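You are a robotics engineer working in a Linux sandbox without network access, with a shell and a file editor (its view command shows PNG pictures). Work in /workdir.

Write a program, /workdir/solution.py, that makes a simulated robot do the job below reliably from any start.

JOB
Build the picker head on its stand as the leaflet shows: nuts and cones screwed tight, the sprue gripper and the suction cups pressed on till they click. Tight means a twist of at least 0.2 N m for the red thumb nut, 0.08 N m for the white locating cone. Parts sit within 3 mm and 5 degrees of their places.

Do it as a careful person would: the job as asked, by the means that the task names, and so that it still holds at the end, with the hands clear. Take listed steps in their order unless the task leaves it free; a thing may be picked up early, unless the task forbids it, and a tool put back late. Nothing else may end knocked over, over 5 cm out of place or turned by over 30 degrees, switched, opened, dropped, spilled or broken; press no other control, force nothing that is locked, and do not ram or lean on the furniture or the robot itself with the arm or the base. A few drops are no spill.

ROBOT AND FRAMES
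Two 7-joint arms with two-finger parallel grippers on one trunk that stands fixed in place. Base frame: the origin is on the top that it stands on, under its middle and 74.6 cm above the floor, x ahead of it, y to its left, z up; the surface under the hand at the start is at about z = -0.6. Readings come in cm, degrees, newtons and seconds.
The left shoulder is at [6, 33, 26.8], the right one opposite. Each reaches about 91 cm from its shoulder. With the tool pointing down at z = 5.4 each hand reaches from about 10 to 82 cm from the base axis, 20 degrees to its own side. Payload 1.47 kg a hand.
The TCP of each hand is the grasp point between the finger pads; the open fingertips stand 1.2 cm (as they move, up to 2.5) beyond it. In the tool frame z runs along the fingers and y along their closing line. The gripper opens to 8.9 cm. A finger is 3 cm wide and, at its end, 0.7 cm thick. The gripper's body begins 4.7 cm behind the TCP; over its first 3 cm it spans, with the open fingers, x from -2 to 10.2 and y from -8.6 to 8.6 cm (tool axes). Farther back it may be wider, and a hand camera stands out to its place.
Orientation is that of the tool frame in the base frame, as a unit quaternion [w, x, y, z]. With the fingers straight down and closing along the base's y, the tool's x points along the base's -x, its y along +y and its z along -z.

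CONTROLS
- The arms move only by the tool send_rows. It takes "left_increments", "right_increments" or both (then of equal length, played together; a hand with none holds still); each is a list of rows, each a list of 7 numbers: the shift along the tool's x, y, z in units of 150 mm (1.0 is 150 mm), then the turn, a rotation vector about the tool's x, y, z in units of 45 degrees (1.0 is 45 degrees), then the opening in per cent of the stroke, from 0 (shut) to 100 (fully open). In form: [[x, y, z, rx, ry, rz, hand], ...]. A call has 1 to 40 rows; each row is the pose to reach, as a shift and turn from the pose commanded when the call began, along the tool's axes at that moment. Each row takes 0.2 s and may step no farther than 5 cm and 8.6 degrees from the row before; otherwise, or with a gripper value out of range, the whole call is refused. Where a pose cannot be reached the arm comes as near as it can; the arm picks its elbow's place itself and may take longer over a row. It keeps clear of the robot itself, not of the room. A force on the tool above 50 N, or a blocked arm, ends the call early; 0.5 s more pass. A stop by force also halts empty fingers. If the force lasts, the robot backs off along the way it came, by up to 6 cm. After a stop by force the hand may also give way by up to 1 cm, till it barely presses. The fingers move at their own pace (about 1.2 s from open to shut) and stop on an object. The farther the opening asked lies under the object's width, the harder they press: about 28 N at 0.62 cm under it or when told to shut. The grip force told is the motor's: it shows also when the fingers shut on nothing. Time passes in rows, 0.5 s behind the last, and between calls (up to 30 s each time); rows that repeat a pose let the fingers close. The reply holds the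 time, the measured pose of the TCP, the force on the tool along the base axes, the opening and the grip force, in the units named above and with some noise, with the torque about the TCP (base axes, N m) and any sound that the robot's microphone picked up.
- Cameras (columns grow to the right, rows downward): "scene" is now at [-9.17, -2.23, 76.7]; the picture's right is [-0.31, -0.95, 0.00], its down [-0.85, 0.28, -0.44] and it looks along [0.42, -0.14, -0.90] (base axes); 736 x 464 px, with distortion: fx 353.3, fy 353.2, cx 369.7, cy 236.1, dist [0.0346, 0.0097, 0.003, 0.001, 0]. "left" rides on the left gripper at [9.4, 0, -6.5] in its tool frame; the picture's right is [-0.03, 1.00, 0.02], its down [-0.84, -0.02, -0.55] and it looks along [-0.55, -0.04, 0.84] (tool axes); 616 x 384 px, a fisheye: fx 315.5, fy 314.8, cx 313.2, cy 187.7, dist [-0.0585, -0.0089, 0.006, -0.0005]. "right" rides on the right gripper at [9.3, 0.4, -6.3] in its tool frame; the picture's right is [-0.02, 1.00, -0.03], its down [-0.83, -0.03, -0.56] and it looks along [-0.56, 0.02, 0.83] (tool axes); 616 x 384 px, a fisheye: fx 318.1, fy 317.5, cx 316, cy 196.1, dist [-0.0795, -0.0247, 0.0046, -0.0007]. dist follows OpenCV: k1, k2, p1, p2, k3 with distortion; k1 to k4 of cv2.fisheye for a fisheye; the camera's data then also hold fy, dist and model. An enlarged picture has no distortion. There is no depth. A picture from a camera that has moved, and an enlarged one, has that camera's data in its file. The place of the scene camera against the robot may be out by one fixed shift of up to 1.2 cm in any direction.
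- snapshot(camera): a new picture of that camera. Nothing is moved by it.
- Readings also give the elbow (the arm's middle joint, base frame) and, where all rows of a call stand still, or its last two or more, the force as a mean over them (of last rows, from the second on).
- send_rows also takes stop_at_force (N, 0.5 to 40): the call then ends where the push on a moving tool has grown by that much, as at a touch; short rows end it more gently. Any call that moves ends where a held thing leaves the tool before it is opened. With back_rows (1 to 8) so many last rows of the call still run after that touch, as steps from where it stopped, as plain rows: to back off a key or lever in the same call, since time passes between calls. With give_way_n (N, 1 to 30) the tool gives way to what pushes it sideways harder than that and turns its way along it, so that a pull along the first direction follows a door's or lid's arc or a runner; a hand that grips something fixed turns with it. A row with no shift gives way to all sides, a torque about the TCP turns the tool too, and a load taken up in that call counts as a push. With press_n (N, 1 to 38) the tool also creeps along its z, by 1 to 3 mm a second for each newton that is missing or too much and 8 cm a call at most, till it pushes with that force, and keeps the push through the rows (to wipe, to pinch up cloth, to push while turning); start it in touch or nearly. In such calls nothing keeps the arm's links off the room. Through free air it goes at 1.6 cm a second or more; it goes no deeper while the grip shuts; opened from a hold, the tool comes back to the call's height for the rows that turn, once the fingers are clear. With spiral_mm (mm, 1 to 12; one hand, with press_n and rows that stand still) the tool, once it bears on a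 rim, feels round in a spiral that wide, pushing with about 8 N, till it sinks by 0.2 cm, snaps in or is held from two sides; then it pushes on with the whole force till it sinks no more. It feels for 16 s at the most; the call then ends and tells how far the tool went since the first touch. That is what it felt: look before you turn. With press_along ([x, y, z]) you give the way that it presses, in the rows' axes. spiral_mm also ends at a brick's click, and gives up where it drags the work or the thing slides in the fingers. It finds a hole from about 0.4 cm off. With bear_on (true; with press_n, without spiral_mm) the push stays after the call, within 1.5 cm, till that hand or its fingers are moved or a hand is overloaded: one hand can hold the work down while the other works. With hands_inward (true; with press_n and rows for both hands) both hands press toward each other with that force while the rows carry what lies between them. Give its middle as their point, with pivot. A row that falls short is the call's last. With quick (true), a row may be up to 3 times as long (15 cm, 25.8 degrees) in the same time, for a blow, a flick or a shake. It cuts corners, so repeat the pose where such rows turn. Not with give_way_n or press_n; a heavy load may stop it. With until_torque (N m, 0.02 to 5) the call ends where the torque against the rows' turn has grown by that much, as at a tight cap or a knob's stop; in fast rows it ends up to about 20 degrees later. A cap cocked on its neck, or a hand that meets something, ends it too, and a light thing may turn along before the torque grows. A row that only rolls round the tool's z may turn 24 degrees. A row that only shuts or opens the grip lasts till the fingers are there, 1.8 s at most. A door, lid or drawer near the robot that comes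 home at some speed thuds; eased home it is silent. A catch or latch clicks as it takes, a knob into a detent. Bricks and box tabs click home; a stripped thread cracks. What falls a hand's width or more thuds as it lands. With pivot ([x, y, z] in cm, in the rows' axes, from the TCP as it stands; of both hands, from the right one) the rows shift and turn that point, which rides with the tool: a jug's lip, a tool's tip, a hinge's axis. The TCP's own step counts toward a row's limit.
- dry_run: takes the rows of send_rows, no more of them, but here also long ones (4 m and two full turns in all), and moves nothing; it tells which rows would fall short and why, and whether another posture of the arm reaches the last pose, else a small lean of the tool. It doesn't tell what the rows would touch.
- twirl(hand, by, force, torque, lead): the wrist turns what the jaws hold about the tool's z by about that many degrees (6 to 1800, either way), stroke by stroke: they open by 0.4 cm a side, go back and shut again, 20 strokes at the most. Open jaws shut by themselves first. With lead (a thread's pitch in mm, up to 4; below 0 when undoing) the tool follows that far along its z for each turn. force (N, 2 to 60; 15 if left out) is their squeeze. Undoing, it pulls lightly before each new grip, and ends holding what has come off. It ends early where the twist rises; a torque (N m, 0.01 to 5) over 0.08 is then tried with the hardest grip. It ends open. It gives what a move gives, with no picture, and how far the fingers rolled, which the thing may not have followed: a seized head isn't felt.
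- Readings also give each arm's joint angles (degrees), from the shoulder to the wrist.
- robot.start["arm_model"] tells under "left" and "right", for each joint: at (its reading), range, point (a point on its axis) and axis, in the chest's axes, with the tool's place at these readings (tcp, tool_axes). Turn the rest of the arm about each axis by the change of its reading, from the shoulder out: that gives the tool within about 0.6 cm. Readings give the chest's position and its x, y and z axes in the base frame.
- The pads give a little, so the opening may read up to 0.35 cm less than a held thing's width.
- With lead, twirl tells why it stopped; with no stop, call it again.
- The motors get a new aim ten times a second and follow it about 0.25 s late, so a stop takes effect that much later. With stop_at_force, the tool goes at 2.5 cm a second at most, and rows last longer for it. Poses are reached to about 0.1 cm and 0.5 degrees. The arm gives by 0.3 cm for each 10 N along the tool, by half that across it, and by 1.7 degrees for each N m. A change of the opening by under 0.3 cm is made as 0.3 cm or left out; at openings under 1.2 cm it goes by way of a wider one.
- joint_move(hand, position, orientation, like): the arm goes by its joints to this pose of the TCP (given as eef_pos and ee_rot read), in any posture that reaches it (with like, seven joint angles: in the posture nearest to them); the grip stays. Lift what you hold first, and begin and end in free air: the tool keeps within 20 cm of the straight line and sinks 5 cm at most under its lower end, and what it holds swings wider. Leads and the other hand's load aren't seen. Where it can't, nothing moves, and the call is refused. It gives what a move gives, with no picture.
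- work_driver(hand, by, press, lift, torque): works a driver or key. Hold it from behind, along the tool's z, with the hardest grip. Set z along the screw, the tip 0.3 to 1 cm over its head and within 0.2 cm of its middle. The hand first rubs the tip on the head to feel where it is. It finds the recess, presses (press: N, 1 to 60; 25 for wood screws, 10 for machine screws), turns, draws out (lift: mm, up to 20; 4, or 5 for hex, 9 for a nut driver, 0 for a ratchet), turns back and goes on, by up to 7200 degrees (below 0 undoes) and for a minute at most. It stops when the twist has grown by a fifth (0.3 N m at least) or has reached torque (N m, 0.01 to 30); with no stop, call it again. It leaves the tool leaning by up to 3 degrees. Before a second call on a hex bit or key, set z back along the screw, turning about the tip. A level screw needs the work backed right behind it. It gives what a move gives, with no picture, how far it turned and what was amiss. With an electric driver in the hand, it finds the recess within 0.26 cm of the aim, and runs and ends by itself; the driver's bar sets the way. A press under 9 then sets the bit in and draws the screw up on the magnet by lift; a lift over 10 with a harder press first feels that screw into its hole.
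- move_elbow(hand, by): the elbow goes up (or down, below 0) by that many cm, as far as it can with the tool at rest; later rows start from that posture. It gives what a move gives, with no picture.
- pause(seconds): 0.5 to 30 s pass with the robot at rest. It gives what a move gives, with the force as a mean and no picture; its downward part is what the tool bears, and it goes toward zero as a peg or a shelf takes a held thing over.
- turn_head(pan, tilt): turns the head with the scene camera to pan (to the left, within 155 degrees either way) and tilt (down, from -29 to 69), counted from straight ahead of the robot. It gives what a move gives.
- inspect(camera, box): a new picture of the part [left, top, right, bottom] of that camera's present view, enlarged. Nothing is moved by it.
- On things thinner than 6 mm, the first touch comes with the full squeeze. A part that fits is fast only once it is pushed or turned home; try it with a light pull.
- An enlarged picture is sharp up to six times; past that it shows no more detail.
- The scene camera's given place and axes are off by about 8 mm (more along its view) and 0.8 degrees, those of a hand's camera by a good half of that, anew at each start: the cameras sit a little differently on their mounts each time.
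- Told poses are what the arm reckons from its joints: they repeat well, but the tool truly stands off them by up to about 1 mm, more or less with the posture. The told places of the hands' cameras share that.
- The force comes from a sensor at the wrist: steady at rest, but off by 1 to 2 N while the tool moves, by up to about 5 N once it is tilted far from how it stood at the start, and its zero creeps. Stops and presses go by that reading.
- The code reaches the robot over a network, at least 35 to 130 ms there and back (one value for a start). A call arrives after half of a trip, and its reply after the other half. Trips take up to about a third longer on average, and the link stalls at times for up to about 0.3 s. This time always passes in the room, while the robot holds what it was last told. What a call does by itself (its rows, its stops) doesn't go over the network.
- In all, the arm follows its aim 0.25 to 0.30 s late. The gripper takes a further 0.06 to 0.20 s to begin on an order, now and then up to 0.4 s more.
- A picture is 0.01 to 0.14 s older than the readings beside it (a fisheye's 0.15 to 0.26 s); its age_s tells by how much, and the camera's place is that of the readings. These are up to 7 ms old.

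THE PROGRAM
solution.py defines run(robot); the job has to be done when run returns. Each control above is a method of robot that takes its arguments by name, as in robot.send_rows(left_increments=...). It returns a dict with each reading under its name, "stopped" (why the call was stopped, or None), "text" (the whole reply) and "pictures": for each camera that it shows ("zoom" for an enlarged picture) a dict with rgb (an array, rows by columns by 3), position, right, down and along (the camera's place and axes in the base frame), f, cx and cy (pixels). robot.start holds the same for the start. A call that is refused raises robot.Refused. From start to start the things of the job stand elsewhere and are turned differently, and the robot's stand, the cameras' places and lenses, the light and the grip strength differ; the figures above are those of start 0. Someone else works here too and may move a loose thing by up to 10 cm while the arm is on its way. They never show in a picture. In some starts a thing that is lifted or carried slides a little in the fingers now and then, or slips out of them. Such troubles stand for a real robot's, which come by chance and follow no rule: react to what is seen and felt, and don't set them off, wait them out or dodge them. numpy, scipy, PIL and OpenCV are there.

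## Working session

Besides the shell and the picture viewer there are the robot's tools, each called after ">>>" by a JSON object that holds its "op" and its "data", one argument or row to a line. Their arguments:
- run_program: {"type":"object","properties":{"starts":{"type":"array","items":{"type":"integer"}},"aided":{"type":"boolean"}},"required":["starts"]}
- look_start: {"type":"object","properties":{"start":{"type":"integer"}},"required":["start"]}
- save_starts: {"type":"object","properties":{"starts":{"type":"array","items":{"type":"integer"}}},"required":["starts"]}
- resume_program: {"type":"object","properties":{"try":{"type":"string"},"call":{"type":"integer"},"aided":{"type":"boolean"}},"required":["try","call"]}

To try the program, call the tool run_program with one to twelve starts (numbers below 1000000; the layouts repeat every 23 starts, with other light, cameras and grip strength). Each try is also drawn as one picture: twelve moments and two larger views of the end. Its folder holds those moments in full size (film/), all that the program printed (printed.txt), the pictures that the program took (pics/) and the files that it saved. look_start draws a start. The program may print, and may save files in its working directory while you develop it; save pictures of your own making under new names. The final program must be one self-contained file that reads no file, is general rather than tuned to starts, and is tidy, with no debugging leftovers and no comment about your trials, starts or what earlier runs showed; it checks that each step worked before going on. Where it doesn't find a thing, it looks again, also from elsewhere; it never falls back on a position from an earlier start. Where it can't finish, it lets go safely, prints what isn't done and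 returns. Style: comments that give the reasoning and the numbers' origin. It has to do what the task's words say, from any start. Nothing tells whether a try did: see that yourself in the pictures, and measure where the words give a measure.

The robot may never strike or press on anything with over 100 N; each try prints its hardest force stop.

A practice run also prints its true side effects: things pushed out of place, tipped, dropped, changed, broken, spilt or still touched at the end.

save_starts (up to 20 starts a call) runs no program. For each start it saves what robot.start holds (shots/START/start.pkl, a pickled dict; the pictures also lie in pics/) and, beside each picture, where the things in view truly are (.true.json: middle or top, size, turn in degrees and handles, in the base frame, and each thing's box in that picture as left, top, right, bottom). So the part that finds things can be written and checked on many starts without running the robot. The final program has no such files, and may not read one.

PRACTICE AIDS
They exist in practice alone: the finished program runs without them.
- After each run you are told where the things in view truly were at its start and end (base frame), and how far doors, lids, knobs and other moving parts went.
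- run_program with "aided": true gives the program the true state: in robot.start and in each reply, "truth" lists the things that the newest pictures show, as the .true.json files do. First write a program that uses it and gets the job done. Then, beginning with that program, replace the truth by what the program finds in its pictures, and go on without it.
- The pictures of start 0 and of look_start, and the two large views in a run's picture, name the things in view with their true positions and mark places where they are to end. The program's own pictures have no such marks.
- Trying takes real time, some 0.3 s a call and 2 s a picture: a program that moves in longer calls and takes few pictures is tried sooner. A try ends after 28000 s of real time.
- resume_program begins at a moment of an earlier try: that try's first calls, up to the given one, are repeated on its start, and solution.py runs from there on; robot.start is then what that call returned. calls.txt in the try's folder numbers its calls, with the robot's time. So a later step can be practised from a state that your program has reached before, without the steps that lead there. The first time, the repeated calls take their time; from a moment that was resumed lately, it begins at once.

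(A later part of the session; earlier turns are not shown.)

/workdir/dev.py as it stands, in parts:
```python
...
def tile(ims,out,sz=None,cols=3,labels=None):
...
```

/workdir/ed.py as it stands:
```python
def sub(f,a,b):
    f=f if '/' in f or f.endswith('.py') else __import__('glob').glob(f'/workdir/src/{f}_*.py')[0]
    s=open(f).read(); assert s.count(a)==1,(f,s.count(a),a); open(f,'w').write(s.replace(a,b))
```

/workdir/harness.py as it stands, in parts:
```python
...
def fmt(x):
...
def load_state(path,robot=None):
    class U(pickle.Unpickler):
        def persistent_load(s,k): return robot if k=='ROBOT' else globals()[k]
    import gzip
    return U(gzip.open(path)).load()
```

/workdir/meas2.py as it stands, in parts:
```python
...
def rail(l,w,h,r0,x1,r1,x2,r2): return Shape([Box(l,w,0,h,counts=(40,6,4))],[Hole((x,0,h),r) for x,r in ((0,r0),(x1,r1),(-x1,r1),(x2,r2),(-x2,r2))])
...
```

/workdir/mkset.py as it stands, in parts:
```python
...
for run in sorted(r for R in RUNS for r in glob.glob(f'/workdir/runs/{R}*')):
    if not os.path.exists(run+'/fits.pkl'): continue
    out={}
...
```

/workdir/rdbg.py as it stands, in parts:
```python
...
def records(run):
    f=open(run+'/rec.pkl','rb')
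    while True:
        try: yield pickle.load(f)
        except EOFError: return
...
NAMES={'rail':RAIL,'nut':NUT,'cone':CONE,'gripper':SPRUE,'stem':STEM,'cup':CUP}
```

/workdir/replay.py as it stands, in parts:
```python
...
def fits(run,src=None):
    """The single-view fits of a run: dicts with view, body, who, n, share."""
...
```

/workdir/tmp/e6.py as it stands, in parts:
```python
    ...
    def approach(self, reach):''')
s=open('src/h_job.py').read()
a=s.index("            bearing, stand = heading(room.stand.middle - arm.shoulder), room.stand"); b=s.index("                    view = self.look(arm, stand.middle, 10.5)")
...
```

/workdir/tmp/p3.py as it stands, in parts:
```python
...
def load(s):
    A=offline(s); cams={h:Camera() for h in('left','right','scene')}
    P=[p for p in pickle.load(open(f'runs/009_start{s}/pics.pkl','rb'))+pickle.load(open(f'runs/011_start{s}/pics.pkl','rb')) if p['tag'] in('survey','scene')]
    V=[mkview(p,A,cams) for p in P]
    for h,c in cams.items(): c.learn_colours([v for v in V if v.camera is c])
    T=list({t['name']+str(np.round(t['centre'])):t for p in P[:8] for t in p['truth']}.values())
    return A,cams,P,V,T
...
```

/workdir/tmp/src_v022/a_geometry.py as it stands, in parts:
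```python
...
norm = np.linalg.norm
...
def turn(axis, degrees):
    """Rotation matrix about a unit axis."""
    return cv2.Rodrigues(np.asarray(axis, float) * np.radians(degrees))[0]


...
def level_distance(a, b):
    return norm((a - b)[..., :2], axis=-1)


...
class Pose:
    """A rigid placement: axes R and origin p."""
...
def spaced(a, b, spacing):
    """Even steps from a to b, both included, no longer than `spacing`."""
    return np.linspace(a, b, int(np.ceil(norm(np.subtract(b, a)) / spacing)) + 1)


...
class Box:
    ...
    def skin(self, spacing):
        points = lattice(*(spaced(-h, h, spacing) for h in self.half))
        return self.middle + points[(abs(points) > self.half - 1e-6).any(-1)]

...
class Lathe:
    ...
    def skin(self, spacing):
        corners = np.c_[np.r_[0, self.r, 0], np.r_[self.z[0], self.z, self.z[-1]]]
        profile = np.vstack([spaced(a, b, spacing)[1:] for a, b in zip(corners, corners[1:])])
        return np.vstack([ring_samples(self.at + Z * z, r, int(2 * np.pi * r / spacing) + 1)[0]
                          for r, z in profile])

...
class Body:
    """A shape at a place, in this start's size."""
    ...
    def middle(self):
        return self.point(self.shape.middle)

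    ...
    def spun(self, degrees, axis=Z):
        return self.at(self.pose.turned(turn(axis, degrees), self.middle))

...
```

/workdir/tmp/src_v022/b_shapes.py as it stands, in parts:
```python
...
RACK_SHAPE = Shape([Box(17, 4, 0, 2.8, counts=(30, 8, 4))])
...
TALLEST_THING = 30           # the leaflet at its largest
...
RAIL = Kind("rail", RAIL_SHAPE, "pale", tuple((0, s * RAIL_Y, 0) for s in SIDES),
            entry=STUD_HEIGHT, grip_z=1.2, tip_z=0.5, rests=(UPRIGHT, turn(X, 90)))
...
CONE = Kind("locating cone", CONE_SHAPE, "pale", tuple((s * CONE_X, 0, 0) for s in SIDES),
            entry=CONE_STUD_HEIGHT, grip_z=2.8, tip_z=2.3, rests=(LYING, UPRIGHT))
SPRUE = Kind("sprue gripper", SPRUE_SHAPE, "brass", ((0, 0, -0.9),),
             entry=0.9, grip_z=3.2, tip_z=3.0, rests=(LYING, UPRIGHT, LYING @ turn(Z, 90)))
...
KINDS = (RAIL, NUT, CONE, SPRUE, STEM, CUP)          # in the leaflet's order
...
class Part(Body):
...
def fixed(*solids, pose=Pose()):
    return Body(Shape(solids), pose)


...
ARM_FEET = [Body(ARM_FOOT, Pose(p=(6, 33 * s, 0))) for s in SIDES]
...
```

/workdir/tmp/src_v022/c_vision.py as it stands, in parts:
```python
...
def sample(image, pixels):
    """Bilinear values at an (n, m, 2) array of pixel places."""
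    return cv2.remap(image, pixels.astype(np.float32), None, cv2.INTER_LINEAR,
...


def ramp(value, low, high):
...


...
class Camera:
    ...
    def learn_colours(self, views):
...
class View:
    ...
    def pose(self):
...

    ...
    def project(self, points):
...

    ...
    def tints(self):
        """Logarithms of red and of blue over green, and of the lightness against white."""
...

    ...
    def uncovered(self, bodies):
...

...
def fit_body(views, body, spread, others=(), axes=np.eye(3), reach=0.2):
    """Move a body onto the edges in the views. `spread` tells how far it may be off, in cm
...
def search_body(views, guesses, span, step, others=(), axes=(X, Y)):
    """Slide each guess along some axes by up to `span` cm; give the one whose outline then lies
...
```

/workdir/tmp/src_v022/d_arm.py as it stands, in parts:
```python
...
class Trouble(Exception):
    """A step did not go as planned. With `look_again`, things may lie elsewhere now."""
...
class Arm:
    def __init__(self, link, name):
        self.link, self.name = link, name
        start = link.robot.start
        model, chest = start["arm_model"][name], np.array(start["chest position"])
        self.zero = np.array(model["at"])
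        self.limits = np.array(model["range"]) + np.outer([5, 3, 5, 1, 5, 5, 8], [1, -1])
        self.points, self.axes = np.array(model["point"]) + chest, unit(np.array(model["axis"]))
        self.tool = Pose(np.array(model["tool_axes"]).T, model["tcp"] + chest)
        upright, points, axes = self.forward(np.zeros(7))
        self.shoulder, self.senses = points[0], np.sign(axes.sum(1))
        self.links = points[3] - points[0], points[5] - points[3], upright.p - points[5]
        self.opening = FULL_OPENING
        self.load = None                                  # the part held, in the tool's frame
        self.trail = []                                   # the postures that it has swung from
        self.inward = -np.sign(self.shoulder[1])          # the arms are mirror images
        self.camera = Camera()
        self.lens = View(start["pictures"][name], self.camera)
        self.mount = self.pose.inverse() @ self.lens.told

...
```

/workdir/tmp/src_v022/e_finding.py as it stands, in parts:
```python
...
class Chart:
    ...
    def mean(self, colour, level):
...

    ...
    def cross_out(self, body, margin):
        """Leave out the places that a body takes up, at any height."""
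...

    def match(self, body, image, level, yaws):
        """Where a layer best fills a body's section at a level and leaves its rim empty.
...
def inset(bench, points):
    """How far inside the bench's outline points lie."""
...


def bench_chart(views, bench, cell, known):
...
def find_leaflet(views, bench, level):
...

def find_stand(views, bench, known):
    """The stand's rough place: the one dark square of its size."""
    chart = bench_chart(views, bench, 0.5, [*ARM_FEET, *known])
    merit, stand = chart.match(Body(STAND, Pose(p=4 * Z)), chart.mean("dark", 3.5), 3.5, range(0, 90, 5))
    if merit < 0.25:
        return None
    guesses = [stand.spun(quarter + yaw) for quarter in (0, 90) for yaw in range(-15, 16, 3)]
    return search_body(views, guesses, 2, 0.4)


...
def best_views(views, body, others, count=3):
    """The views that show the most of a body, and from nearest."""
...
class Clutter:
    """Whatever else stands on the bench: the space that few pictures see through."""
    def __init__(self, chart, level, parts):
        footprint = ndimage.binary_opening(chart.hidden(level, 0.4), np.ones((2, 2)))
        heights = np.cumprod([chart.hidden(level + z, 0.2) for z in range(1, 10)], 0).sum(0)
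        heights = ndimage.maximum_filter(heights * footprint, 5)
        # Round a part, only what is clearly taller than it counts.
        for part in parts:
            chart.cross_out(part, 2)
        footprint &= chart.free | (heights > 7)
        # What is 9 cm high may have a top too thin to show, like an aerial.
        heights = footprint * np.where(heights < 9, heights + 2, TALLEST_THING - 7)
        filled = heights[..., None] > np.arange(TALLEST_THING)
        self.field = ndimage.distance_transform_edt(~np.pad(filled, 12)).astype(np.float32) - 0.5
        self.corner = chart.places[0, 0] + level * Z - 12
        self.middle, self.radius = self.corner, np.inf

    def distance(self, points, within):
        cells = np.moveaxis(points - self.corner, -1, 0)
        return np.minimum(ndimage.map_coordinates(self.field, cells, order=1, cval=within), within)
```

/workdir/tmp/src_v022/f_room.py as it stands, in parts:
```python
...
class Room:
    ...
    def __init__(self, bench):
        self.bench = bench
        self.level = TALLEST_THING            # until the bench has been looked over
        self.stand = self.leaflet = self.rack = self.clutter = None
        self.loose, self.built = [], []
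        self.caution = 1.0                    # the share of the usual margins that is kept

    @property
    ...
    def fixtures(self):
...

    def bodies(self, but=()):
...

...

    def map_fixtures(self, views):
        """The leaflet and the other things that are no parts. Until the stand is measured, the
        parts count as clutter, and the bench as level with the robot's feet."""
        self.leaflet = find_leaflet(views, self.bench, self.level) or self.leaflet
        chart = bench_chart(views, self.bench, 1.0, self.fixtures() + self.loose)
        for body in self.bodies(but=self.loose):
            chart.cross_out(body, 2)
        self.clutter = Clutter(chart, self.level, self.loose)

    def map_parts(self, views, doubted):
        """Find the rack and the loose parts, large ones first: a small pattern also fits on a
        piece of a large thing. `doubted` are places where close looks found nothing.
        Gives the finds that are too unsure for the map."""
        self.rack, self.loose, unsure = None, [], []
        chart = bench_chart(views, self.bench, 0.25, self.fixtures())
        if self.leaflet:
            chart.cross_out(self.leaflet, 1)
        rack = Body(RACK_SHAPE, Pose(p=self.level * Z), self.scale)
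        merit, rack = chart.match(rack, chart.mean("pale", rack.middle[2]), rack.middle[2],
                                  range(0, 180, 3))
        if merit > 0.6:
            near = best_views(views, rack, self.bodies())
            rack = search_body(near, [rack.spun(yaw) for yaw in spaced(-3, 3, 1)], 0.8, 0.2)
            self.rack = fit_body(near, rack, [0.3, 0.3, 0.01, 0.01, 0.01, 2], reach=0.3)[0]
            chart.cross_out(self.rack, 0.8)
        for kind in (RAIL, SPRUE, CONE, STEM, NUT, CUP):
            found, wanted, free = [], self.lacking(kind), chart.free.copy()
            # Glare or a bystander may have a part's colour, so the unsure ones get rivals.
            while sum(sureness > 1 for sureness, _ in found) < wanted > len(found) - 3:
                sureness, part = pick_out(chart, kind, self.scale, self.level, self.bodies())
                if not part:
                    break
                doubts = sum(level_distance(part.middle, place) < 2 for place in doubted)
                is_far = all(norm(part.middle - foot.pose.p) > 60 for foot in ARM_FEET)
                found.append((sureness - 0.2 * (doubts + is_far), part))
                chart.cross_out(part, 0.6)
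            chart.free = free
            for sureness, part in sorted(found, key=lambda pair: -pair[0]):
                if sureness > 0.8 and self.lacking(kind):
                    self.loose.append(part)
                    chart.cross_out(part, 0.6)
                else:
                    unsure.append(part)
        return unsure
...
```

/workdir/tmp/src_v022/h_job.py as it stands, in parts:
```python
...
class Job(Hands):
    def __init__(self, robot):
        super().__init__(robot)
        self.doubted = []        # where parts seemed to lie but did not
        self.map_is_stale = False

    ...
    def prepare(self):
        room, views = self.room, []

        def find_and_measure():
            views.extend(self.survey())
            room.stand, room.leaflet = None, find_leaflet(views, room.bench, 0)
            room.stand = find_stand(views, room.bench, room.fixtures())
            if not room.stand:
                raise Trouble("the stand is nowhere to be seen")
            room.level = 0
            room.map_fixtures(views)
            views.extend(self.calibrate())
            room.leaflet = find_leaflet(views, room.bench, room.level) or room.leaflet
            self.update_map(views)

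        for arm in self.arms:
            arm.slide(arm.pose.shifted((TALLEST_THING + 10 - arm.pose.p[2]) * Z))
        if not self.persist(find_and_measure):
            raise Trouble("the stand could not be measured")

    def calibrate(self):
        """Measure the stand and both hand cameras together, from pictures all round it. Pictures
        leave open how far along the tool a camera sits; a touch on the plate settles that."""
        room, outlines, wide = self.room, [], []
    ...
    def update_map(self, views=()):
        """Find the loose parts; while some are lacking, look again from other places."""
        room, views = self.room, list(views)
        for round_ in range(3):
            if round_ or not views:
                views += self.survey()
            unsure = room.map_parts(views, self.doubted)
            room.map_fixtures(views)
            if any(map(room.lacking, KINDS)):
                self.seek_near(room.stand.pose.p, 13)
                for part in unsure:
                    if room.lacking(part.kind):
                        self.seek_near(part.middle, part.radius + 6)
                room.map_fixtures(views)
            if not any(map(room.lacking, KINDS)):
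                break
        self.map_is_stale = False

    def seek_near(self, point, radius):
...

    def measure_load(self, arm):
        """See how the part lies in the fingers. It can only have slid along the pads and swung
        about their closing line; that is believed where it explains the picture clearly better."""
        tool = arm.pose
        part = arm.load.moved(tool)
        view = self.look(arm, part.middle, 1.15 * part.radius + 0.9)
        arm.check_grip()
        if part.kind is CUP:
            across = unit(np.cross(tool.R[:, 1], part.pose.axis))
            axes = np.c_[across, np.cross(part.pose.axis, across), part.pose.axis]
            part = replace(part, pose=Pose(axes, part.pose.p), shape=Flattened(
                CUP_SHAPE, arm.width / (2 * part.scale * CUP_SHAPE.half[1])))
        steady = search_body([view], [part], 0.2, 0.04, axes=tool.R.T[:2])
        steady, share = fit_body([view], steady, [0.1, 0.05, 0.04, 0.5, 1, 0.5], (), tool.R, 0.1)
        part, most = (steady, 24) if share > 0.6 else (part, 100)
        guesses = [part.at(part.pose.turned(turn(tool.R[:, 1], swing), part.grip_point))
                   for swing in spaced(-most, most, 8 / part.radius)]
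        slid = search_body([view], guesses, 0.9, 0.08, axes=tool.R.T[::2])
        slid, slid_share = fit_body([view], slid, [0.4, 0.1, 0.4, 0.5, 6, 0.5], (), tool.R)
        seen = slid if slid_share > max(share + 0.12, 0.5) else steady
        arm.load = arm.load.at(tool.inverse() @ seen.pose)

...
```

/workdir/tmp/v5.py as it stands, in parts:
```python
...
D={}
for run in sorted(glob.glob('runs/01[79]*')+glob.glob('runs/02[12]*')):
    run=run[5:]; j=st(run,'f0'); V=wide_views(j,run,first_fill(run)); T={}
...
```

View /workdir/tmp/u5.png

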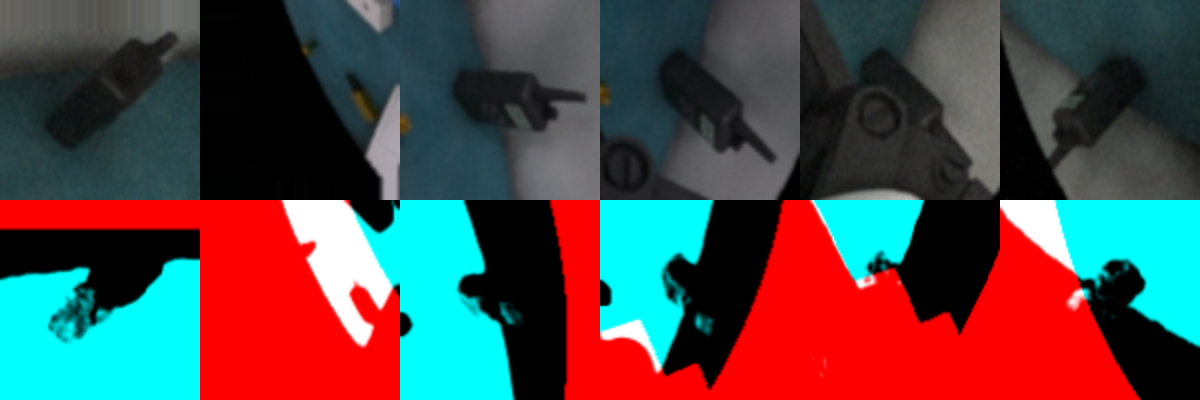

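```bash
cd /workdir; cat > tmp/v6.py <<'E'
exec(open('/workdir/rdbg.py').read())
ims=[]; LAY=pickle.load(open('tmp/layouts.pkl','rb'))
for run in('019_start2','019_start48','021_start25','022_start25'):
    j=load_state(f'tmp/prep_{run}.gz'); j.T=LAY[2]['T']; t=[t for t in j.T if 'radio' in t['name']][0]; lv=j.room.level
    R=fixed(Box(t['size'][0]-1.5,t['size'][1]-1.5,1.5,10),pose=Pose(turn(Z,t['yaw']),[*t['centre'][:2],lv])).skin(.5)
    h=j.room.bench.shape.half-4; B=j.room.bench.pose(np.random.uniform(-h,h,(1500,3))); B[:,2]=lv
    im=np.full((300,300,3),255,np.uint8)
    for P,col,known in((B,(0,160,0),j.room.bodies()+[fixed(Box(*np.add(t['size'][:2],3),0,t['size'][2]),pose=Pose(turn(Z,t['yaw']),[*t['centre'][:2],lv])) for t in j.T if t['name'].split()[-1] in('radio','goggles','leaflet')]),(R,(0,0,255),[j.room.leaflet])):
        for v in j.V:
            px=v.project(P)[None]; ok=sample(v.uncovered(known),px)[0]>.99; r,b,l=(sample(x,px)[0][ok] for x in v.tints())
            for x,y in zip(r/v.camera.bench[0],l): cv2.circle(im,(int(50+100*x),int(-75*y)),0,col)
    for x in(0,.4,1): cv2.line(im,(int(50+100*x),0),(int(50+100*x),300),0)
    for y in(1,2,3): cv2.line(im,(0,75*y),(300,75*y),0)
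    ims.append(im)
tile(ims,'tmp/u5.png',cols=4)
E
python3 tmp/v6.py
```

```text
(no output)
```

View /workdir/tmp/u5.png

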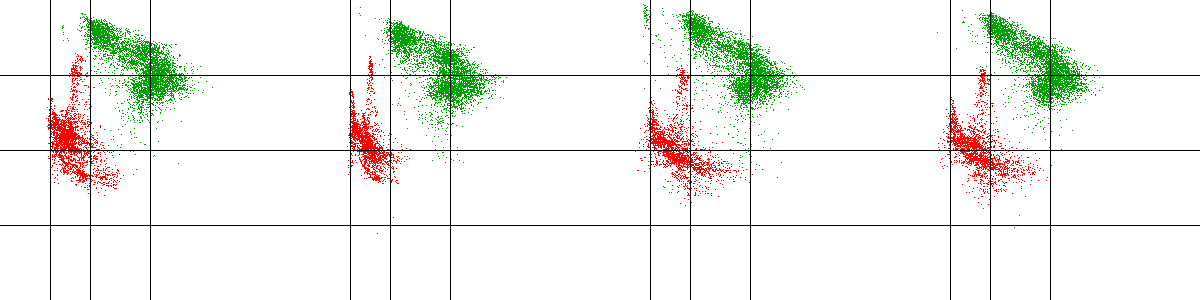

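```bash
cd /workdir; cat > tmp/e1.py <<'E'
from ed import sub
sub('c','''    bench: tuple = None           # the bench's log(red / green) and log(blue / green)''','''    bench: tuple = None           # the bench's tints''')
sub('c','''np.percentile(tints[:, 0], 5), :2], 0)''','''np.percentile(tints[:, 0], 5)], 0)''')
sub('c','''        bench_red, bench_blue = self.camera.bench
''','''        bench_red, bench_blue, bench_light = self.camera.bench
''')
sub('c','''            "bench": ramp(benchlike, 0.3, 0.5) * ramp(abs(beside), 0.25, 0.15)
                     * ramp(light, -2.4, -2.1),''','''            # A black thing mirrors the bench's tint, but weakly and darkly.
            "bench": ramp(benchlike - 0.2 * ramp(light - bench_light, 0.4, 0), 0.3, 0.5)
                     * ramp(abs(beside), 0.25, 0.15) * ramp(light - bench_light, -1.1, -0.8),''')
E
PYTHONPATH=. python3 tmp/e1.py; cat > tmp/v7.py <<'E'
exec(open('/workdir/rdbg.py').read())
ims=[];lab=[]; F=sorted(glob.glob('tmp/prep_*.gz'))[int(ARGS[0])::2]
for f in F:
    j=load_state(f); room=j.room
    for a in j.arms: a.camera.learn_colours([v for v in j.V[:8] if v.camera is a.camera])
    old=room.leaflet; room.map_fixtures(j.V); c=room.clutter
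    ch=bench_chart(j.V,room.bench,1.0,room.fixtures()); H=(c.field<0).sum(2)[12:-12,12:-12]
    im=np.dstack([ch.mean('bench',room.level)*150+50*ch.on_bench]*3).astype(np.uint8); im[H>0]=(0,200,255); im[H>12]=(0,0,255)
    im=cv2.resize(im,None,fx=2,fy=2,interpolation=0)
    for b in room.bodies():
        P=b.skin(1); P=P[P[:,2]<30]; cv2.polylines(im,[cv2.convexHull((2*(P-ch.places[0,0])+.5)[:,1::-1].round().astype(np.int32))],1,(0,255,0))
    ims.append(im[::-1,::-1].copy()); lab.append(f[9:-3].replace('start','')); print(lab[-1],fmt(room.leaflet)[5:],end=' | ')
pickle.dump((ims,lab),open(f'tmp/v7_{ARGS[0]}.pkl','wb'))
E
cat > tmp/v7b.py <<'E'
exec(open('/workdir/dev.py').read())
A=[x for k in(0,1) for x in zip(*pickle.load(open(f'tmp/v7_{k}.pkl','rb')))]; A.sort(key=lambda x:(int(x[1][4:])%23,x[1]))
tile([cv2.resize(a,(300,190),interpolation=cv2.INTER_AREA) for a,_ in A[:30]],'tmp/u5.png',cols=5,labels=[l for _,l in A])
E
time (python3 tmp/v7.py 0 & python3 tmp/v7.py 1; wait); python3 tmp/v7b.py
```

```text
017_1 [57.42 -18.51 -0.63]y101.4k1.027 | 017_5 [59.00 -17.36 -0.55]y80.9k0.956 | 017_7 [58.85 -23.84 -0.69]y92.6k0.991 | 017_9 [56.44 -16.51 -0.59]y88.2k1.009 | 019_11 [59.18 -28.82 -0.72]y99.0k0.920 | 019_26 [59.55 -22.97 -0.89]y88.1k0.938 | 019_4 [51.97 -26.91 -0.03]y90.2k0.991 | 019_52 [53.49 -1.28 -0.48]y98.7k1.009 | 021_25 [53.29 0.14 -0.64]y48.8k0.991 | 021_28 [59.12 -17.14 -0.56]y80.7k0.956 | 021_31 [55.10 -12.78 -0.25]y93.7k0.920 | 021_33 [53.82 -2.48 -0.32]y93.1k0.920 | 022_24 [57.40 -18.15 -0.67]y101.2k1.027 | 022_29 [53.47 -1.41 -0.46]y99.0k1.009 | 022_31 [55.09 -12.76 -0.23]y93.7k0.920 | 022_7 [58.89 -23.82 -0.70]y92.6k0.991 | 017_0 [59.54 -6.76 -0.64]y84.0k1.080 | 017_3 [59.36 -23.07 -0.86]y87.6k0.920 | 017_6 [53.65 -1.44 -0.43]y98.8k1.027 | 017_8 [55.05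 -12.73 -0.30]y93.4k0.938 | 019_10 [53.92 -2.74 -0.29]y93.0k0.920 | 019_2 [53.30 0.02 -0.65]y48.8k0.991 | 019_30 [58.90 -24.10 -0.60]y92.4k1.009 | 019_48 [53.38 0.10 -0.57]y48.8k0.991 | 021_23 [59.22 -7.58 -0.62]y84.0k1.044 | 021_27 [52.21 -27.05 0.00]y90.2k1.009 | 021_29 [53.48 -1.47 -0.47]y98.9k1.009 | 021_32 [56.73 -16.27 -0.57]y88.1k1.027 | 022_23 [59.01 -7.93 -0.63]y83.9k1.027 | 022_25 [53.25 0.11 -0.65]y48.8k0.991 | 022_3 [59.47 -23.11 -0.81]y87.7k0.938 | 022_34 [59.28 -28.69 -0.83]y99.1k0.920 | 
real	0m51.051s
user	1m39.161s
sys	0m1.697s
```

View /workdir/tmp/u5.png

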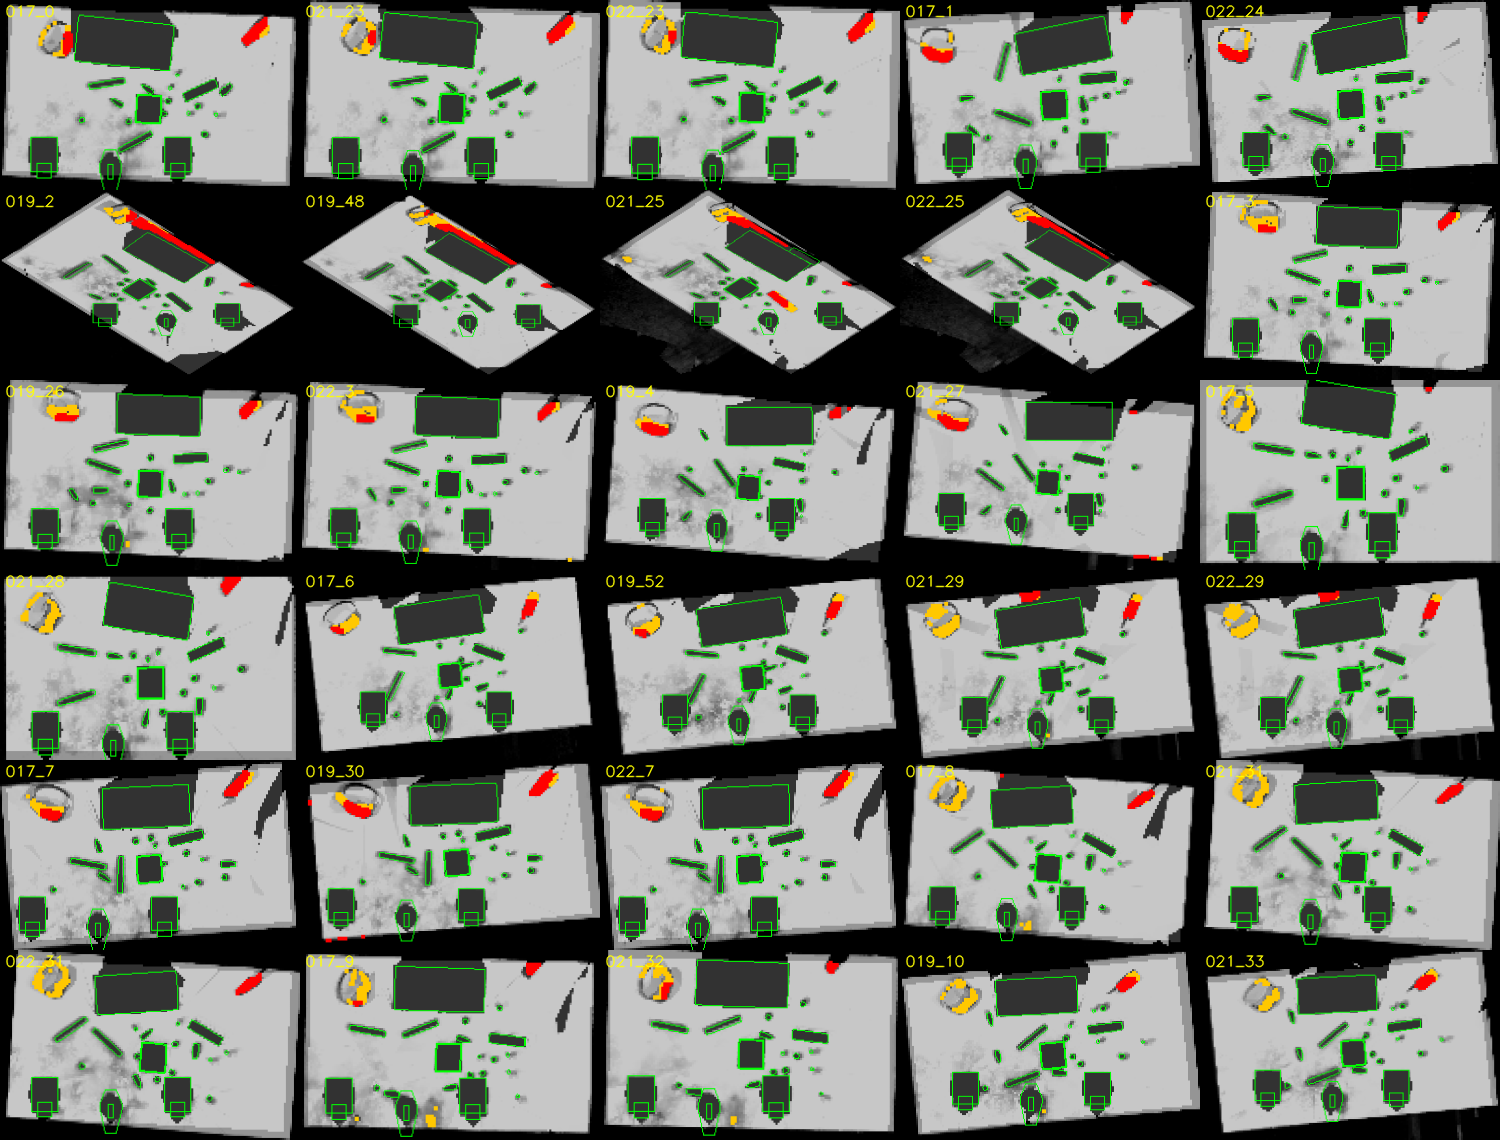

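```bash
cd /workdir; cat > tmp/e2.py <<'E'
from ed import sub
import re
s=open('src/f_room.py').read()
a=s.index('    def map_fixtures'); b=s.index('        for kind in (RAIL, SPRUE, CONE')
s=s[:a]+'''    def map_fixtures(self, views):
        """Find what is no part. It stays where it is, so this is done once, from all the pictures
        taken while getting to know the bench."""
        self.leaflet = find_leaflet(views, self.bench, self.level) or self.leaflet
        self.rack = self.clutter = None
        self.rack = find_rack(self.chart(views), self.bench, self.scale, self.level, self.bodies())
        self.map_parts(views)
        self.map_clutter(views)

    def map_clutter(self, views):
        chart = bench_chart(views, self.bench, 1.0, self.fixtures() + self.loose)
        for body in self.bodies(but=self.loose):
            chart.cross_out(body, 2)
        self.clutter = Clutter(chart, self.level, self.loose)

    def chart(self, views):
        chart = bench_chart(views, self.bench, 0.25, self.fixtures())
        for body in filter(None, (self.leaflet, self.rack)):
            chart.cross_out(body, 0.8)
        return chart

    def doubts(self, part):
        """Reasons to take a find for a mere patch of colour."""
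        return (sum(level_distance(part.middle, place) < 2 for place in self.doubted)
                + all(norm(part.middle - foot.pose.p) > 60 for foot in ARM_FEET)
                + bool(self.clutter and self.clutter.distance(part.middle[None], 5) < 5))

    def map_parts(self, views):
        """Find the loose parts, large ones first: a small pattern also fits on a piece of a large
        thing. Gives the finds that are too unsure for the map."""
        self.loose, unsure, chart = [], [], self.chart(views)
'''+s[b:]
open('src/f_room.py','w').write(s)
sub('f','''                doubts = sum(level_distance(part.middle, place) < 2 for place in doubted)
                is_far = all(norm(part.middle - foot.pose.p) > 60 for foot in ARM_FEET)
                found.append((sureness - 0.2 * (doubts + is_far), part))
''','''                found.append((sureness - 0.2 * self.doubts(part), part))
''')
sub('f','''        self.loose, self.built = [], []
''','''        self.loose, self.built = [], []
        self.doubted = []                     # where parts seemed to lie but could not be had
''')
sub('e','''def find_stand(''','''def find_rack(chart, bench, scale, level, others):
    """The pale block that is wider than a rail. The walls are pale too, so the rim is left out."""
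    rack = Body(RACK_SHAPE, Pose(p=level * Z), scale)
    pale = chart.mean("pale", rack.middle[2]) * (inset(bench, chart.places) > 7)
    merit, rack = chart.match(rack, pale, rack.middle[2], range(0, 180, 3))
    if merit < 0.6:
        return None
    near = best_views(chart.views, rack, others)
    rack = search_body(near, [rack.spun(yaw) for yaw in spaced(-3, 3, 1)], 0.8, 0.2)
    return fit_body(near, rack, [0.3, 0.3, 0.01, 0.01, 0.01, 2], reach=0.3)[0]


def find_stand(''')
s=open('src/e_finding.py').read()
a=s.index('        # Round a part, only what'); b=s.index('    def distance(self, points, within):\n        cells')
s=s[:a]+'''        # What is 9 cm high may have a top too thin to show, like an aerial.
        self.heights = footprint * np.where(heights < 9, heights + 2, TALLEST_THING - 7)
        self.places = chart.places + (level + 1) * Z
        self.corner = chart.places[0, 0] + level * Z - 12
        self.middle, self.radius, self.field = self.corner, np.inf, None
        self.leave_out(parts)

    def leave_out(self, parts):
        """Round a part, only what is clearly taller than it counts."""
        for part in parts:
            self.heights[(part.distance(self.places, 3) < 2.2) & (self.heights < 10)] = 0
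        filled = self.heights[..., None] > np.arange(TALLEST_THING)
        self.field = ndimage.distance_transform_edt(~np.pad(filled, 12)).astype(np.float32) - 0.5

'''+s[b:]
open('src/e_finding.py','w').write(s)
sub('h','''        self.doubted = []        # where parts seemed to lie but did not
''','')
sub('h','''            room.level = 0
            room.map_fixtures(views)
            views.extend(self.calibrate())
            room.leaflet = find_leaflet(views, room.bench, room.level) or room.leaflet
            self.update_map(views)
''','''            # Until the stand is measured, the parts count as clutter, and the bench as level
            # with the robot's feet.
            room.level = 0
            room.map_clutter(views)
            views.extend(self.calibrate())
''')
sub('h','''            raise Trouble("the stand could not be measured")
''','''            raise Trouble("the stand could not be measured")
        room.map_fixtures(views)
        if any(map(room.lacking, KINDS)):
            self.update_map(views)
''')
sub('h','''            unsure = room.map_parts(views, self.doubted)
            room.map_fixtures(views)
''','''            unsure = room.map_parts(views)
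''')
sub('h','''                room.map_fixtures(views)
            if not any(map(room.lacking, KINDS)):
                break
''','''            if not any(map(room.lacking, KINDS)):
                break
        room.clutter.leave_out(room.loose)
''')
s=open('src/h_job.py').read().replace('self.doubted','self.room.doubted').replace('            self.room.doubted.append','            room.doubted.append'); open('src/h_job.py','w').write(s)
E
PYTHONPATH=. python3 tmp/e2.py; cat > tmp/v8.py <<'E'
exec(open('/workdir/rdbg.py').read())
rows=[]
for run in sorted(glob.glob('runs/01[679]*')+glob.glob('runs/02[12]*')):
    F=[]
    if not os.path.exists(run+'/fits.pkl'): continue
    f=open(run+'/fits.pkl','rb')
    while True:
        try: x=pickle.load(f)
        except EOFError: break
        if x['who']=='measure_load': F.append(x)
    want={a['n']:(a,b) for a,b in zip(F[::2],F[1::2]) if a['n']==b['n']}; n=-1; rd={}
    for c,aa,r in records(run):
        if isinstance(r,str): continue
        n+=1; rd={**rd,**r}
        if n in want:
            a,b=want[n]; kind=NAMES[a['kind'].split()[-1]]; A,B=(Part(kind.shape,Pose(x['R'],x['p']),x['k'],kind) for x in(a,b))
            ts=[t for t in r.get('truth') or [] if t['name'].split()[-1]==a['kind'].split()[-1]]
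            t=min(ts,key=lambda t:norm(t['centre']-A.middle)) if ts else None
            rows.append(dict(run=run[5:],n=n,a=a,b=b,t=t,rd={k:v for k,v in rd.items() if k not in('arm_model','truth')},cam=aa['camera']))
pickle.dump(rows,open('tmp/loads.pkl','wb')); print(len(rows))
for r in rows:
    a,b,t=r['a'],r['b'],r['t']; kind=NAMES[a['kind'].split()[-1]]; A,B=(Part(kind.shape,Pose(x['R'],x['p']),x['k'],kind) for x in(a,b))
    ch=b['share']>max(a['share']+.12,.5); off=t and norm(t['centre']-A.middle)<3 and (norm(t['centre']-A.middle)>.35 or abs(t.get('tilt',0)-A.lean)>4)
    if ch or off or a['share']<.5: print(r['run'].replace('start',''),r['n'],a['kind'].split()[-1],f"{a['share']:.2f} {b['share']:.2f}",'CH' if ch else '  ',f'lean {A.lean:.0f} {B.lean:.0f}',t and (t.get('tilt'),round(norm(t['centre']-A.middle),2).item(),round(norm(t['centre']-B.middle),2).item()))
E
python3 tmp/v8.py
```

```text
686
016_0 122 cone 0.32 0.31    lean 0 26 (1, 0.09, 0.22)
016_0 441 cone 0.17 0.27    lean 0 30 (0, 0.1, 0.56)
016_0 526 gripper 0.39 0.47    lean 0 8 (0, 0.08, 1.12)
016_0 604 stem 0.42 0.70 CH lean 0 1 (2, 0.08, 0.52)
016_0 642 stem 0.32 0.46    lean 0 4 (1, 0.1, 0.79)
016_0 712 stem 0.31 0.47    lean 0 5 (1, 0.16, 1.21)
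016_0 724 stem 0.48 0.45    lean 0 5 (0, 1.16, 1.03)
016_0 760 stem 0.37 0.77 CH lean 1 1 (1, 0.09, 0.46)
016_0 797 stem 0.40 0.41    lean 0 4 (2, 0.21, 1.2)
016_2 111 cone 0.65 0.87 CH lean 90 90 (90, 0.11, 0.06)
016_2 395 cone 0.49 0.39    lean 1 4 (2, 0.09, 0.75)
016_2 445 cone 0.55 0.72 CH lean 0 0 (0, 0.11, 0.2)
016_2 544 gripper 0.60 0.75 CH lean 1 1 (0, 0.09, 0.11)
016_2 580 gripper 0.58 0.74 CH lean 0 2 (0, 0.08, 0.09)
016_4 309 cone 0.26 0.69 CH lean 0 20 (22, 0.39, 0.29)
016_4 504 gripper 0.27 0.74 CH lean 90 90 (90, 0.15, 0.48)
016_4 508 gripper 0.73 0.80    lean 90 90 (89, 0.43, 0.47)
016_4 853 cup 0.70 0.88 CH lean 0 2 (1, 0.23, 0.06)
016_4 887 cup 0.74 0.90 CH lean 0 1 (0, 0.18, 0.08)
017_0 658 stem 0.82 0.96 CH lean 1 1 (1, 0.16, 0.16)
017_0 694 stem 0.67 0.80 CH lean 0 1 (2, 0.18, 0.25)
017_0 757 cup 0.44 0.69 CH lean 1 2 (1, 0.13, 0.13)
017_0 908 cup 0.54 0.74 CH lean 0 2 (1, 0.19, 0.17)
017_1 476 gripper 0.59 0.83 CH lean 90 90 (90, 0.37, 0.15)
017_1 749 cup 0.69 0.85 CH lean 1 2 (1, 0.13, 0.08)
017_1 802 cup 0.57 0.69 CH lean 1 2 (1, 0.14, 0.12)
017_3 304 rail 0.70 1.00 CH lean 1 0 (0, 0.33, 0.12)
017_3 375 nut 0.60 0.91 CH lean 0 1 (0, 0.25, 0.13)
017_3 767 gripper 0.49 0.51    lean 0 3 (1, 0.14, 0.83)
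017_3 967 stem 0.78 0.97 CH lean 1 1 (1, 0.07, 0.22)
017_3 1122 cup 0.61 0.77 CH lean 1 2 (2, 0.16, 0.14)
017_5 728 stem 0.82 0.97 CH lean 1 1 (1, 0.13, 0.15)
017_6 166 cup 0.54 0.66 CH lean 0 0 (1, 0.18, 0.02)
017_6 352 nut 0.83 0.97 CH lean 0 0 (0, 0.21, 0.08)
017_6 592 gripper 0.70 0.85 CH lean 90 91 (90, 0.07, 0.2)
017_6 780 stem 0.69 0.91 CH lean 1 1 (1, 0.12, 0.22)
017_6 820 stem 0.76 0.90 CH lean 1 1 (2, 0.23, 0.22)
017_7 132 stem 0.83 0.97 CH lean 0 1 (1, 0.1, 0.13)
017_7 232 rail 0.76 0.96 CH lean 0 0 None
017_7 498 cone 0.69 0.82 CH lean 0 1 None
017_7 566 cone 0.65 0.79 CH lean 1 1 None
017_7 711 stem 0.82 0.95 CH lean 1 1 None
017_7 892 stem 0.59 0.94 CH lean 0 6 (7, 0.45, 0.13)
017_7 1054 cup 0.62 0.78 CH lean 1 2 None
017_7 1125 cup 0.34 0.77 CH lean 0 3 None
017_8 161 cup 0.62 0.75 CH lean 0 1 (1, 0.11, 0.06)
017_8 834 cup 0.57 0.72 CH lean 1 2 (2, 0.13, 0.09)
017_8 984 cup 0.63 0.76 CH lean 1 2 (2, 0.17, 0.11)
017_8 1041 cup 0.47 0.55    lean 0 2 (2, 0.2, 0.14)
017_8 1070 cup 0.61 0.76 CH lean 1 2 (1, 0.07, 0.02)
017_9 245 rail 0.44 1.00 CH lean 1 3 (3, 0.31, 0.08)
017_9 887 cup 0.55 0.71 CH lean 0 2 (1, 0.21, 0.11)
017_9 945 cup 0.65 0.81 CH lean 0 2 (1, 0.06, 0.07)
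017_9 1048 cup 0.43 0.70 CH lean 0 3 (0, 0.06, 0.18)
017_9 1103 cup 0.44 0.50    lean 0 44 (3, 0.4, 0.7)
019_10 168 rail 0.85 0.98 CH lean 0 0 (0, 0.13, 0.22)
019_10 676 stem 0.76 0.93 CH lean 1 1 (1, 0.18, 0.29)
019_10 746 stem 0.77 0.93 CH lean 1 1 (1, 0.21, 0.24)
019_10 778 cup 0.64 0.79 CH lean 0 2 (0, 0.15, 0.09)
019_11 157 rail 0.81 0.98 CH lean 1 0 (0, 0.07, 0.09)
019_11 236 nut 0.79 0.93 CH lean 0 1 (0, 0.1, 0.09)
019_11 439 gripper 0.37 0.71 CH lean 90 90 (90, 0.23, 0.24)
019_11 465 gripper 0.61 0.82 CH lean 0 0 (0, 0.16, 0.15)
019_11 495 gripper 0.63 0.80 CH lean 1 1 (1, 0.03, 0.16)
019_11 546 stem 0.82 0.98 CH lean 1 1 (1, 0.07, 0.19)
019_11 578 stem 0.72 0.96 CH lean 1 1 (1, 0.02, 0.18)
019_11 645 stem 0.61 0.76 CH lean 0 1 (2, 0.13, 0.2)
019_2 160 cup 0.55 0.76 CH lean 0 2 (1, 0.11, 0.15)
019_2 820 cup 0.35 0.88 CH lean 0 2 (1, 0.55, 0.09)
019_2 873 cup 0.59 0.74 CH lean 1 2 (1, 0.22, 0.05)
019_2 930 cup 0.53 0.66 CH lean 0 0 (1, 0.29, 0.06)
019_2 955 cup 0.61 0.81 CH lean 1 2 (1, 0.15, 0.06)
019_2 1067 cup 0.50 0.66 CH lean 0 2 (0, 0.17, 0.09)
019_26 184 rail 0.82 0.95 CH lean 1 0 (0, 0.09, 0.1)
019_26 387 cone 0.36 0.48    lean 0 55 (2, 0.21, 0.57)
019_26 511 stem 0.78 0.79    lean 0 1 (1, 0.37, 0.37)
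019_26 596 stem 0.78 0.97 CH lean 0 1 (1, 0.02, 0.2)
019_26 820 cup 0.67 0.91 CH lean 0 1 (0, 0.13, 0.07)
019_30 792 cup 0.56 0.78 CH lean 1 2 None
019_30 915 cup 0.53 0.70 CH lean 0 2 (1, 0.1, 0.19)
019_30 965 cup 0.57 0.74 CH lean 0 2 None
019_4 740 stem 0.82 0.98 CH lean 0 1 (1, 0.19, 0.25)
019_48 341 nut 0.73 0.94 CH lean 0 1 (1, 0.11, 0.2)
019_48 620 gripper 0.73 0.86 CH lean 0 0 (1, 0.17, 0.14)
019_48 822 cup 0.62 0.78 CH lean 0 2 (1, 0.18, 0.17)
019_48 874 cup 0.48 0.70 CH lean 0 2 (0, 0.12, 0.18)
019_48 900 cup 0.63 0.79 CH lean 0 1 (1, 0.09, 0.13)
019_48 1028 cup 0.64 0.82 CH lean 0 0 (1, 0.09, 0.21)
019_52 346 nut 0.83 0.96 CH lean 0 0 (0, 0.21, 0.06)
019_52 577 cone 0.65 0.78 CH lean 1 1 (1, 0.2, 0.03)
019_52 691 gripper 0.73 0.87 CH lean 1 1 (1, 0.25, 0.19)
019_52 781 stem 0.78 0.93 CH lean 0 1 (1, 0.17, 0.23)
019_52 847 stem 0.90 0.91    lean 1 1 (1, 0.35, 0.3)
019_52 931 cup 0.68 0.82 CH lean 0 1 (1, 0.11, 0.07)
021_23 187 nut 0.80 0.96 CH lean 0 1 (0, 0.12, 0.13)
021_23 242 rail 0.72 0.97 CH lean 1 0 (0, 0.27, 0.06)
021_27 492 gripper 0.66 0.80 CH lean 90 90 (90, 0.04, 0.31)
021_27 779 stem 0.72 0.87 CH lean 1 3 (4, 0.33, 0.17)
021_28 150 rail 0.76 0.95 CH lean 1 1 (0, 0.13, 0.12)
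021_28 260 nut 0.72 0.93 CH lean 0 1 (0, 0.17, 0.24)
021_28 314 cone 0.58 0.82 CH lean 0 0 (0, 0.11, 0.23)
021_28 888 cup 0.60 0.74 CH lean 1 2 (2, 0.13, 0.14)
021_28 1053 cup 0.53 0.66 CH lean 0 0 (1, 0.19, 0.19)
021_29 261 cup 0.62 0.77 CH lean 0 1 (1, 0.16, 0.12)
021_29 666 cone 0.57 0.87 CH lean 1 0 (0, 0.2, 0.06)
021_31 513 gripper 0.47 0.77 CH lean 90 88 (90, 0.15, 0.27)
021_32 756 gripper 0.59 0.72 CH lean 0 0 (0, 0.08, 0.1)
021_32 785 gripper 0.29 0.53 CH lean 0 20 (0, 3.37, 2.86)
021_32 790 gripper 0.39 0.46    lean 0 11 (19, 2.85, 1.9)
021_32 1165 stem 0.41 0.93 CH lean 0 1 (0, 0.48, 0.16)
021_32 1441 cup 0.58 0.71 CH lean 0 1 (1, 0.2, 0.07)
021_32 1491 cup 0.56 0.79 CH lean 1 3 (2, 0.2, 0.05)
021_33 97 rail 0.86 0.99 CH lean 0 0 (0, 0.16, 0.16)
021_33 133 rail 0.78 0.97 CH lean 0 0 (1, 0.11, 0.21)
021_33 196 nut 0.80 0.93 CH lean 0 1 (0, 0.31, 0.17)
021_33 962 cup 0.66 0.81 CH lean 1 2 (1, 0.09, 0.11)
021_33 1046 cup 0.60 0.51    lean 0 4 (1, 0.36, 1.51)
022_23 295 rail 0.77 0.98 CH lean 0 0 (0, 0.18, 0.09)
022_23 465 nut 0.74 0.96 CH lean 1 1 (1, 0.24, 0.14)
022_23 739 gripper 0.45 0.83 CH lean 0 1 (1, 0.26, 0.21)
022_23 893 stem 0.32 0.97 CH lean 0 0 (0, 0.86, 0.09)
022_23 917 stem 0.67 0.95 CH lean 0 1 (0, 0.17, 0.19)
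022_24 466 cone 0.69 0.84 CH lean 0 0 (0, 0.09, 0.14)
022_25 232 rail 0.78 0.95 CH lean 0 0 (0, 0.14, 0.07)
022_25 427 cone 0.53 0.81 CH lean 0 1 (1, 0.42, 0.11)
022_29 118 cone 0.75 0.88 CH lean 90 89 (90, 0.04, 0.1)
022_29 209 cup 0.71 0.83 CH lean 1 1 (0, 0.14, 0.06)
022_29 304 rail 0.82 0.97 CH lean 0 0 (0, 0.21, 0.04)
022_29 1210 cup 0.69 0.82 CH lean 0 1 (0, 0.15, 0.05)
022_29 1357 cup 0.54 0.68 CH lean 0 30 (4, 0.13, 0.59)
022_29 1363 cup 0.72 0.73    lean 0 1 (29, 0.58, 0.54)
022_3 176 rail 0.65 0.98 CH lean 1 0 (0, 0.22, 0.2)
022_3 207 rail 0.70 0.97 CH lean 1 0 (0, 0.24, 0.21)
022_3 278 nut 0.57 0.97 CH lean 0 2 (0, 0.23, 0.19)
022_3 529 gripper 0.39 0.77 CH lean 0 0 (0, 0.16, 0.3)
022_3 697 stem 0.55 0.74 CH lean 0 1 (1, 0.17, 0.18)
022_3 709 stem 0.53 0.95 CH lean 1 15 (16, 0.58, 0.33)
022_3 783 stem 0.46 0.69 CH lean 0 0 (1, 0.06, 0.23)
022_3 812 stem 0.50 0.42    lean 0 2 (3, 0.3, 0.82)
022_3 824 stem 0.42 0.96 CH lean 0 6 (5, 0.25, 0.25)
022_3 920 stem 0.56 0.96 CH lean 0 1 (1, 0.22, 0.29)
022_3 958 cup 0.49 0.57    lean 0 1 (3, 0.17, 0.16)
022_3 1023 cup 0.61 0.85 CH lean 1 1 (1, 0.26, 0.25)
022_3 1083 cup 0.60 0.78 CH lean 1 1 (1, 0.31, 0.18)
022_31 530 gripper 0.58 0.82 CH lean 90 124 (90, 0.15, 1.07)
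022_34 2694 stem 0.52 0.76 CH lean 0 1 (1, 0.21, 0.31)
```

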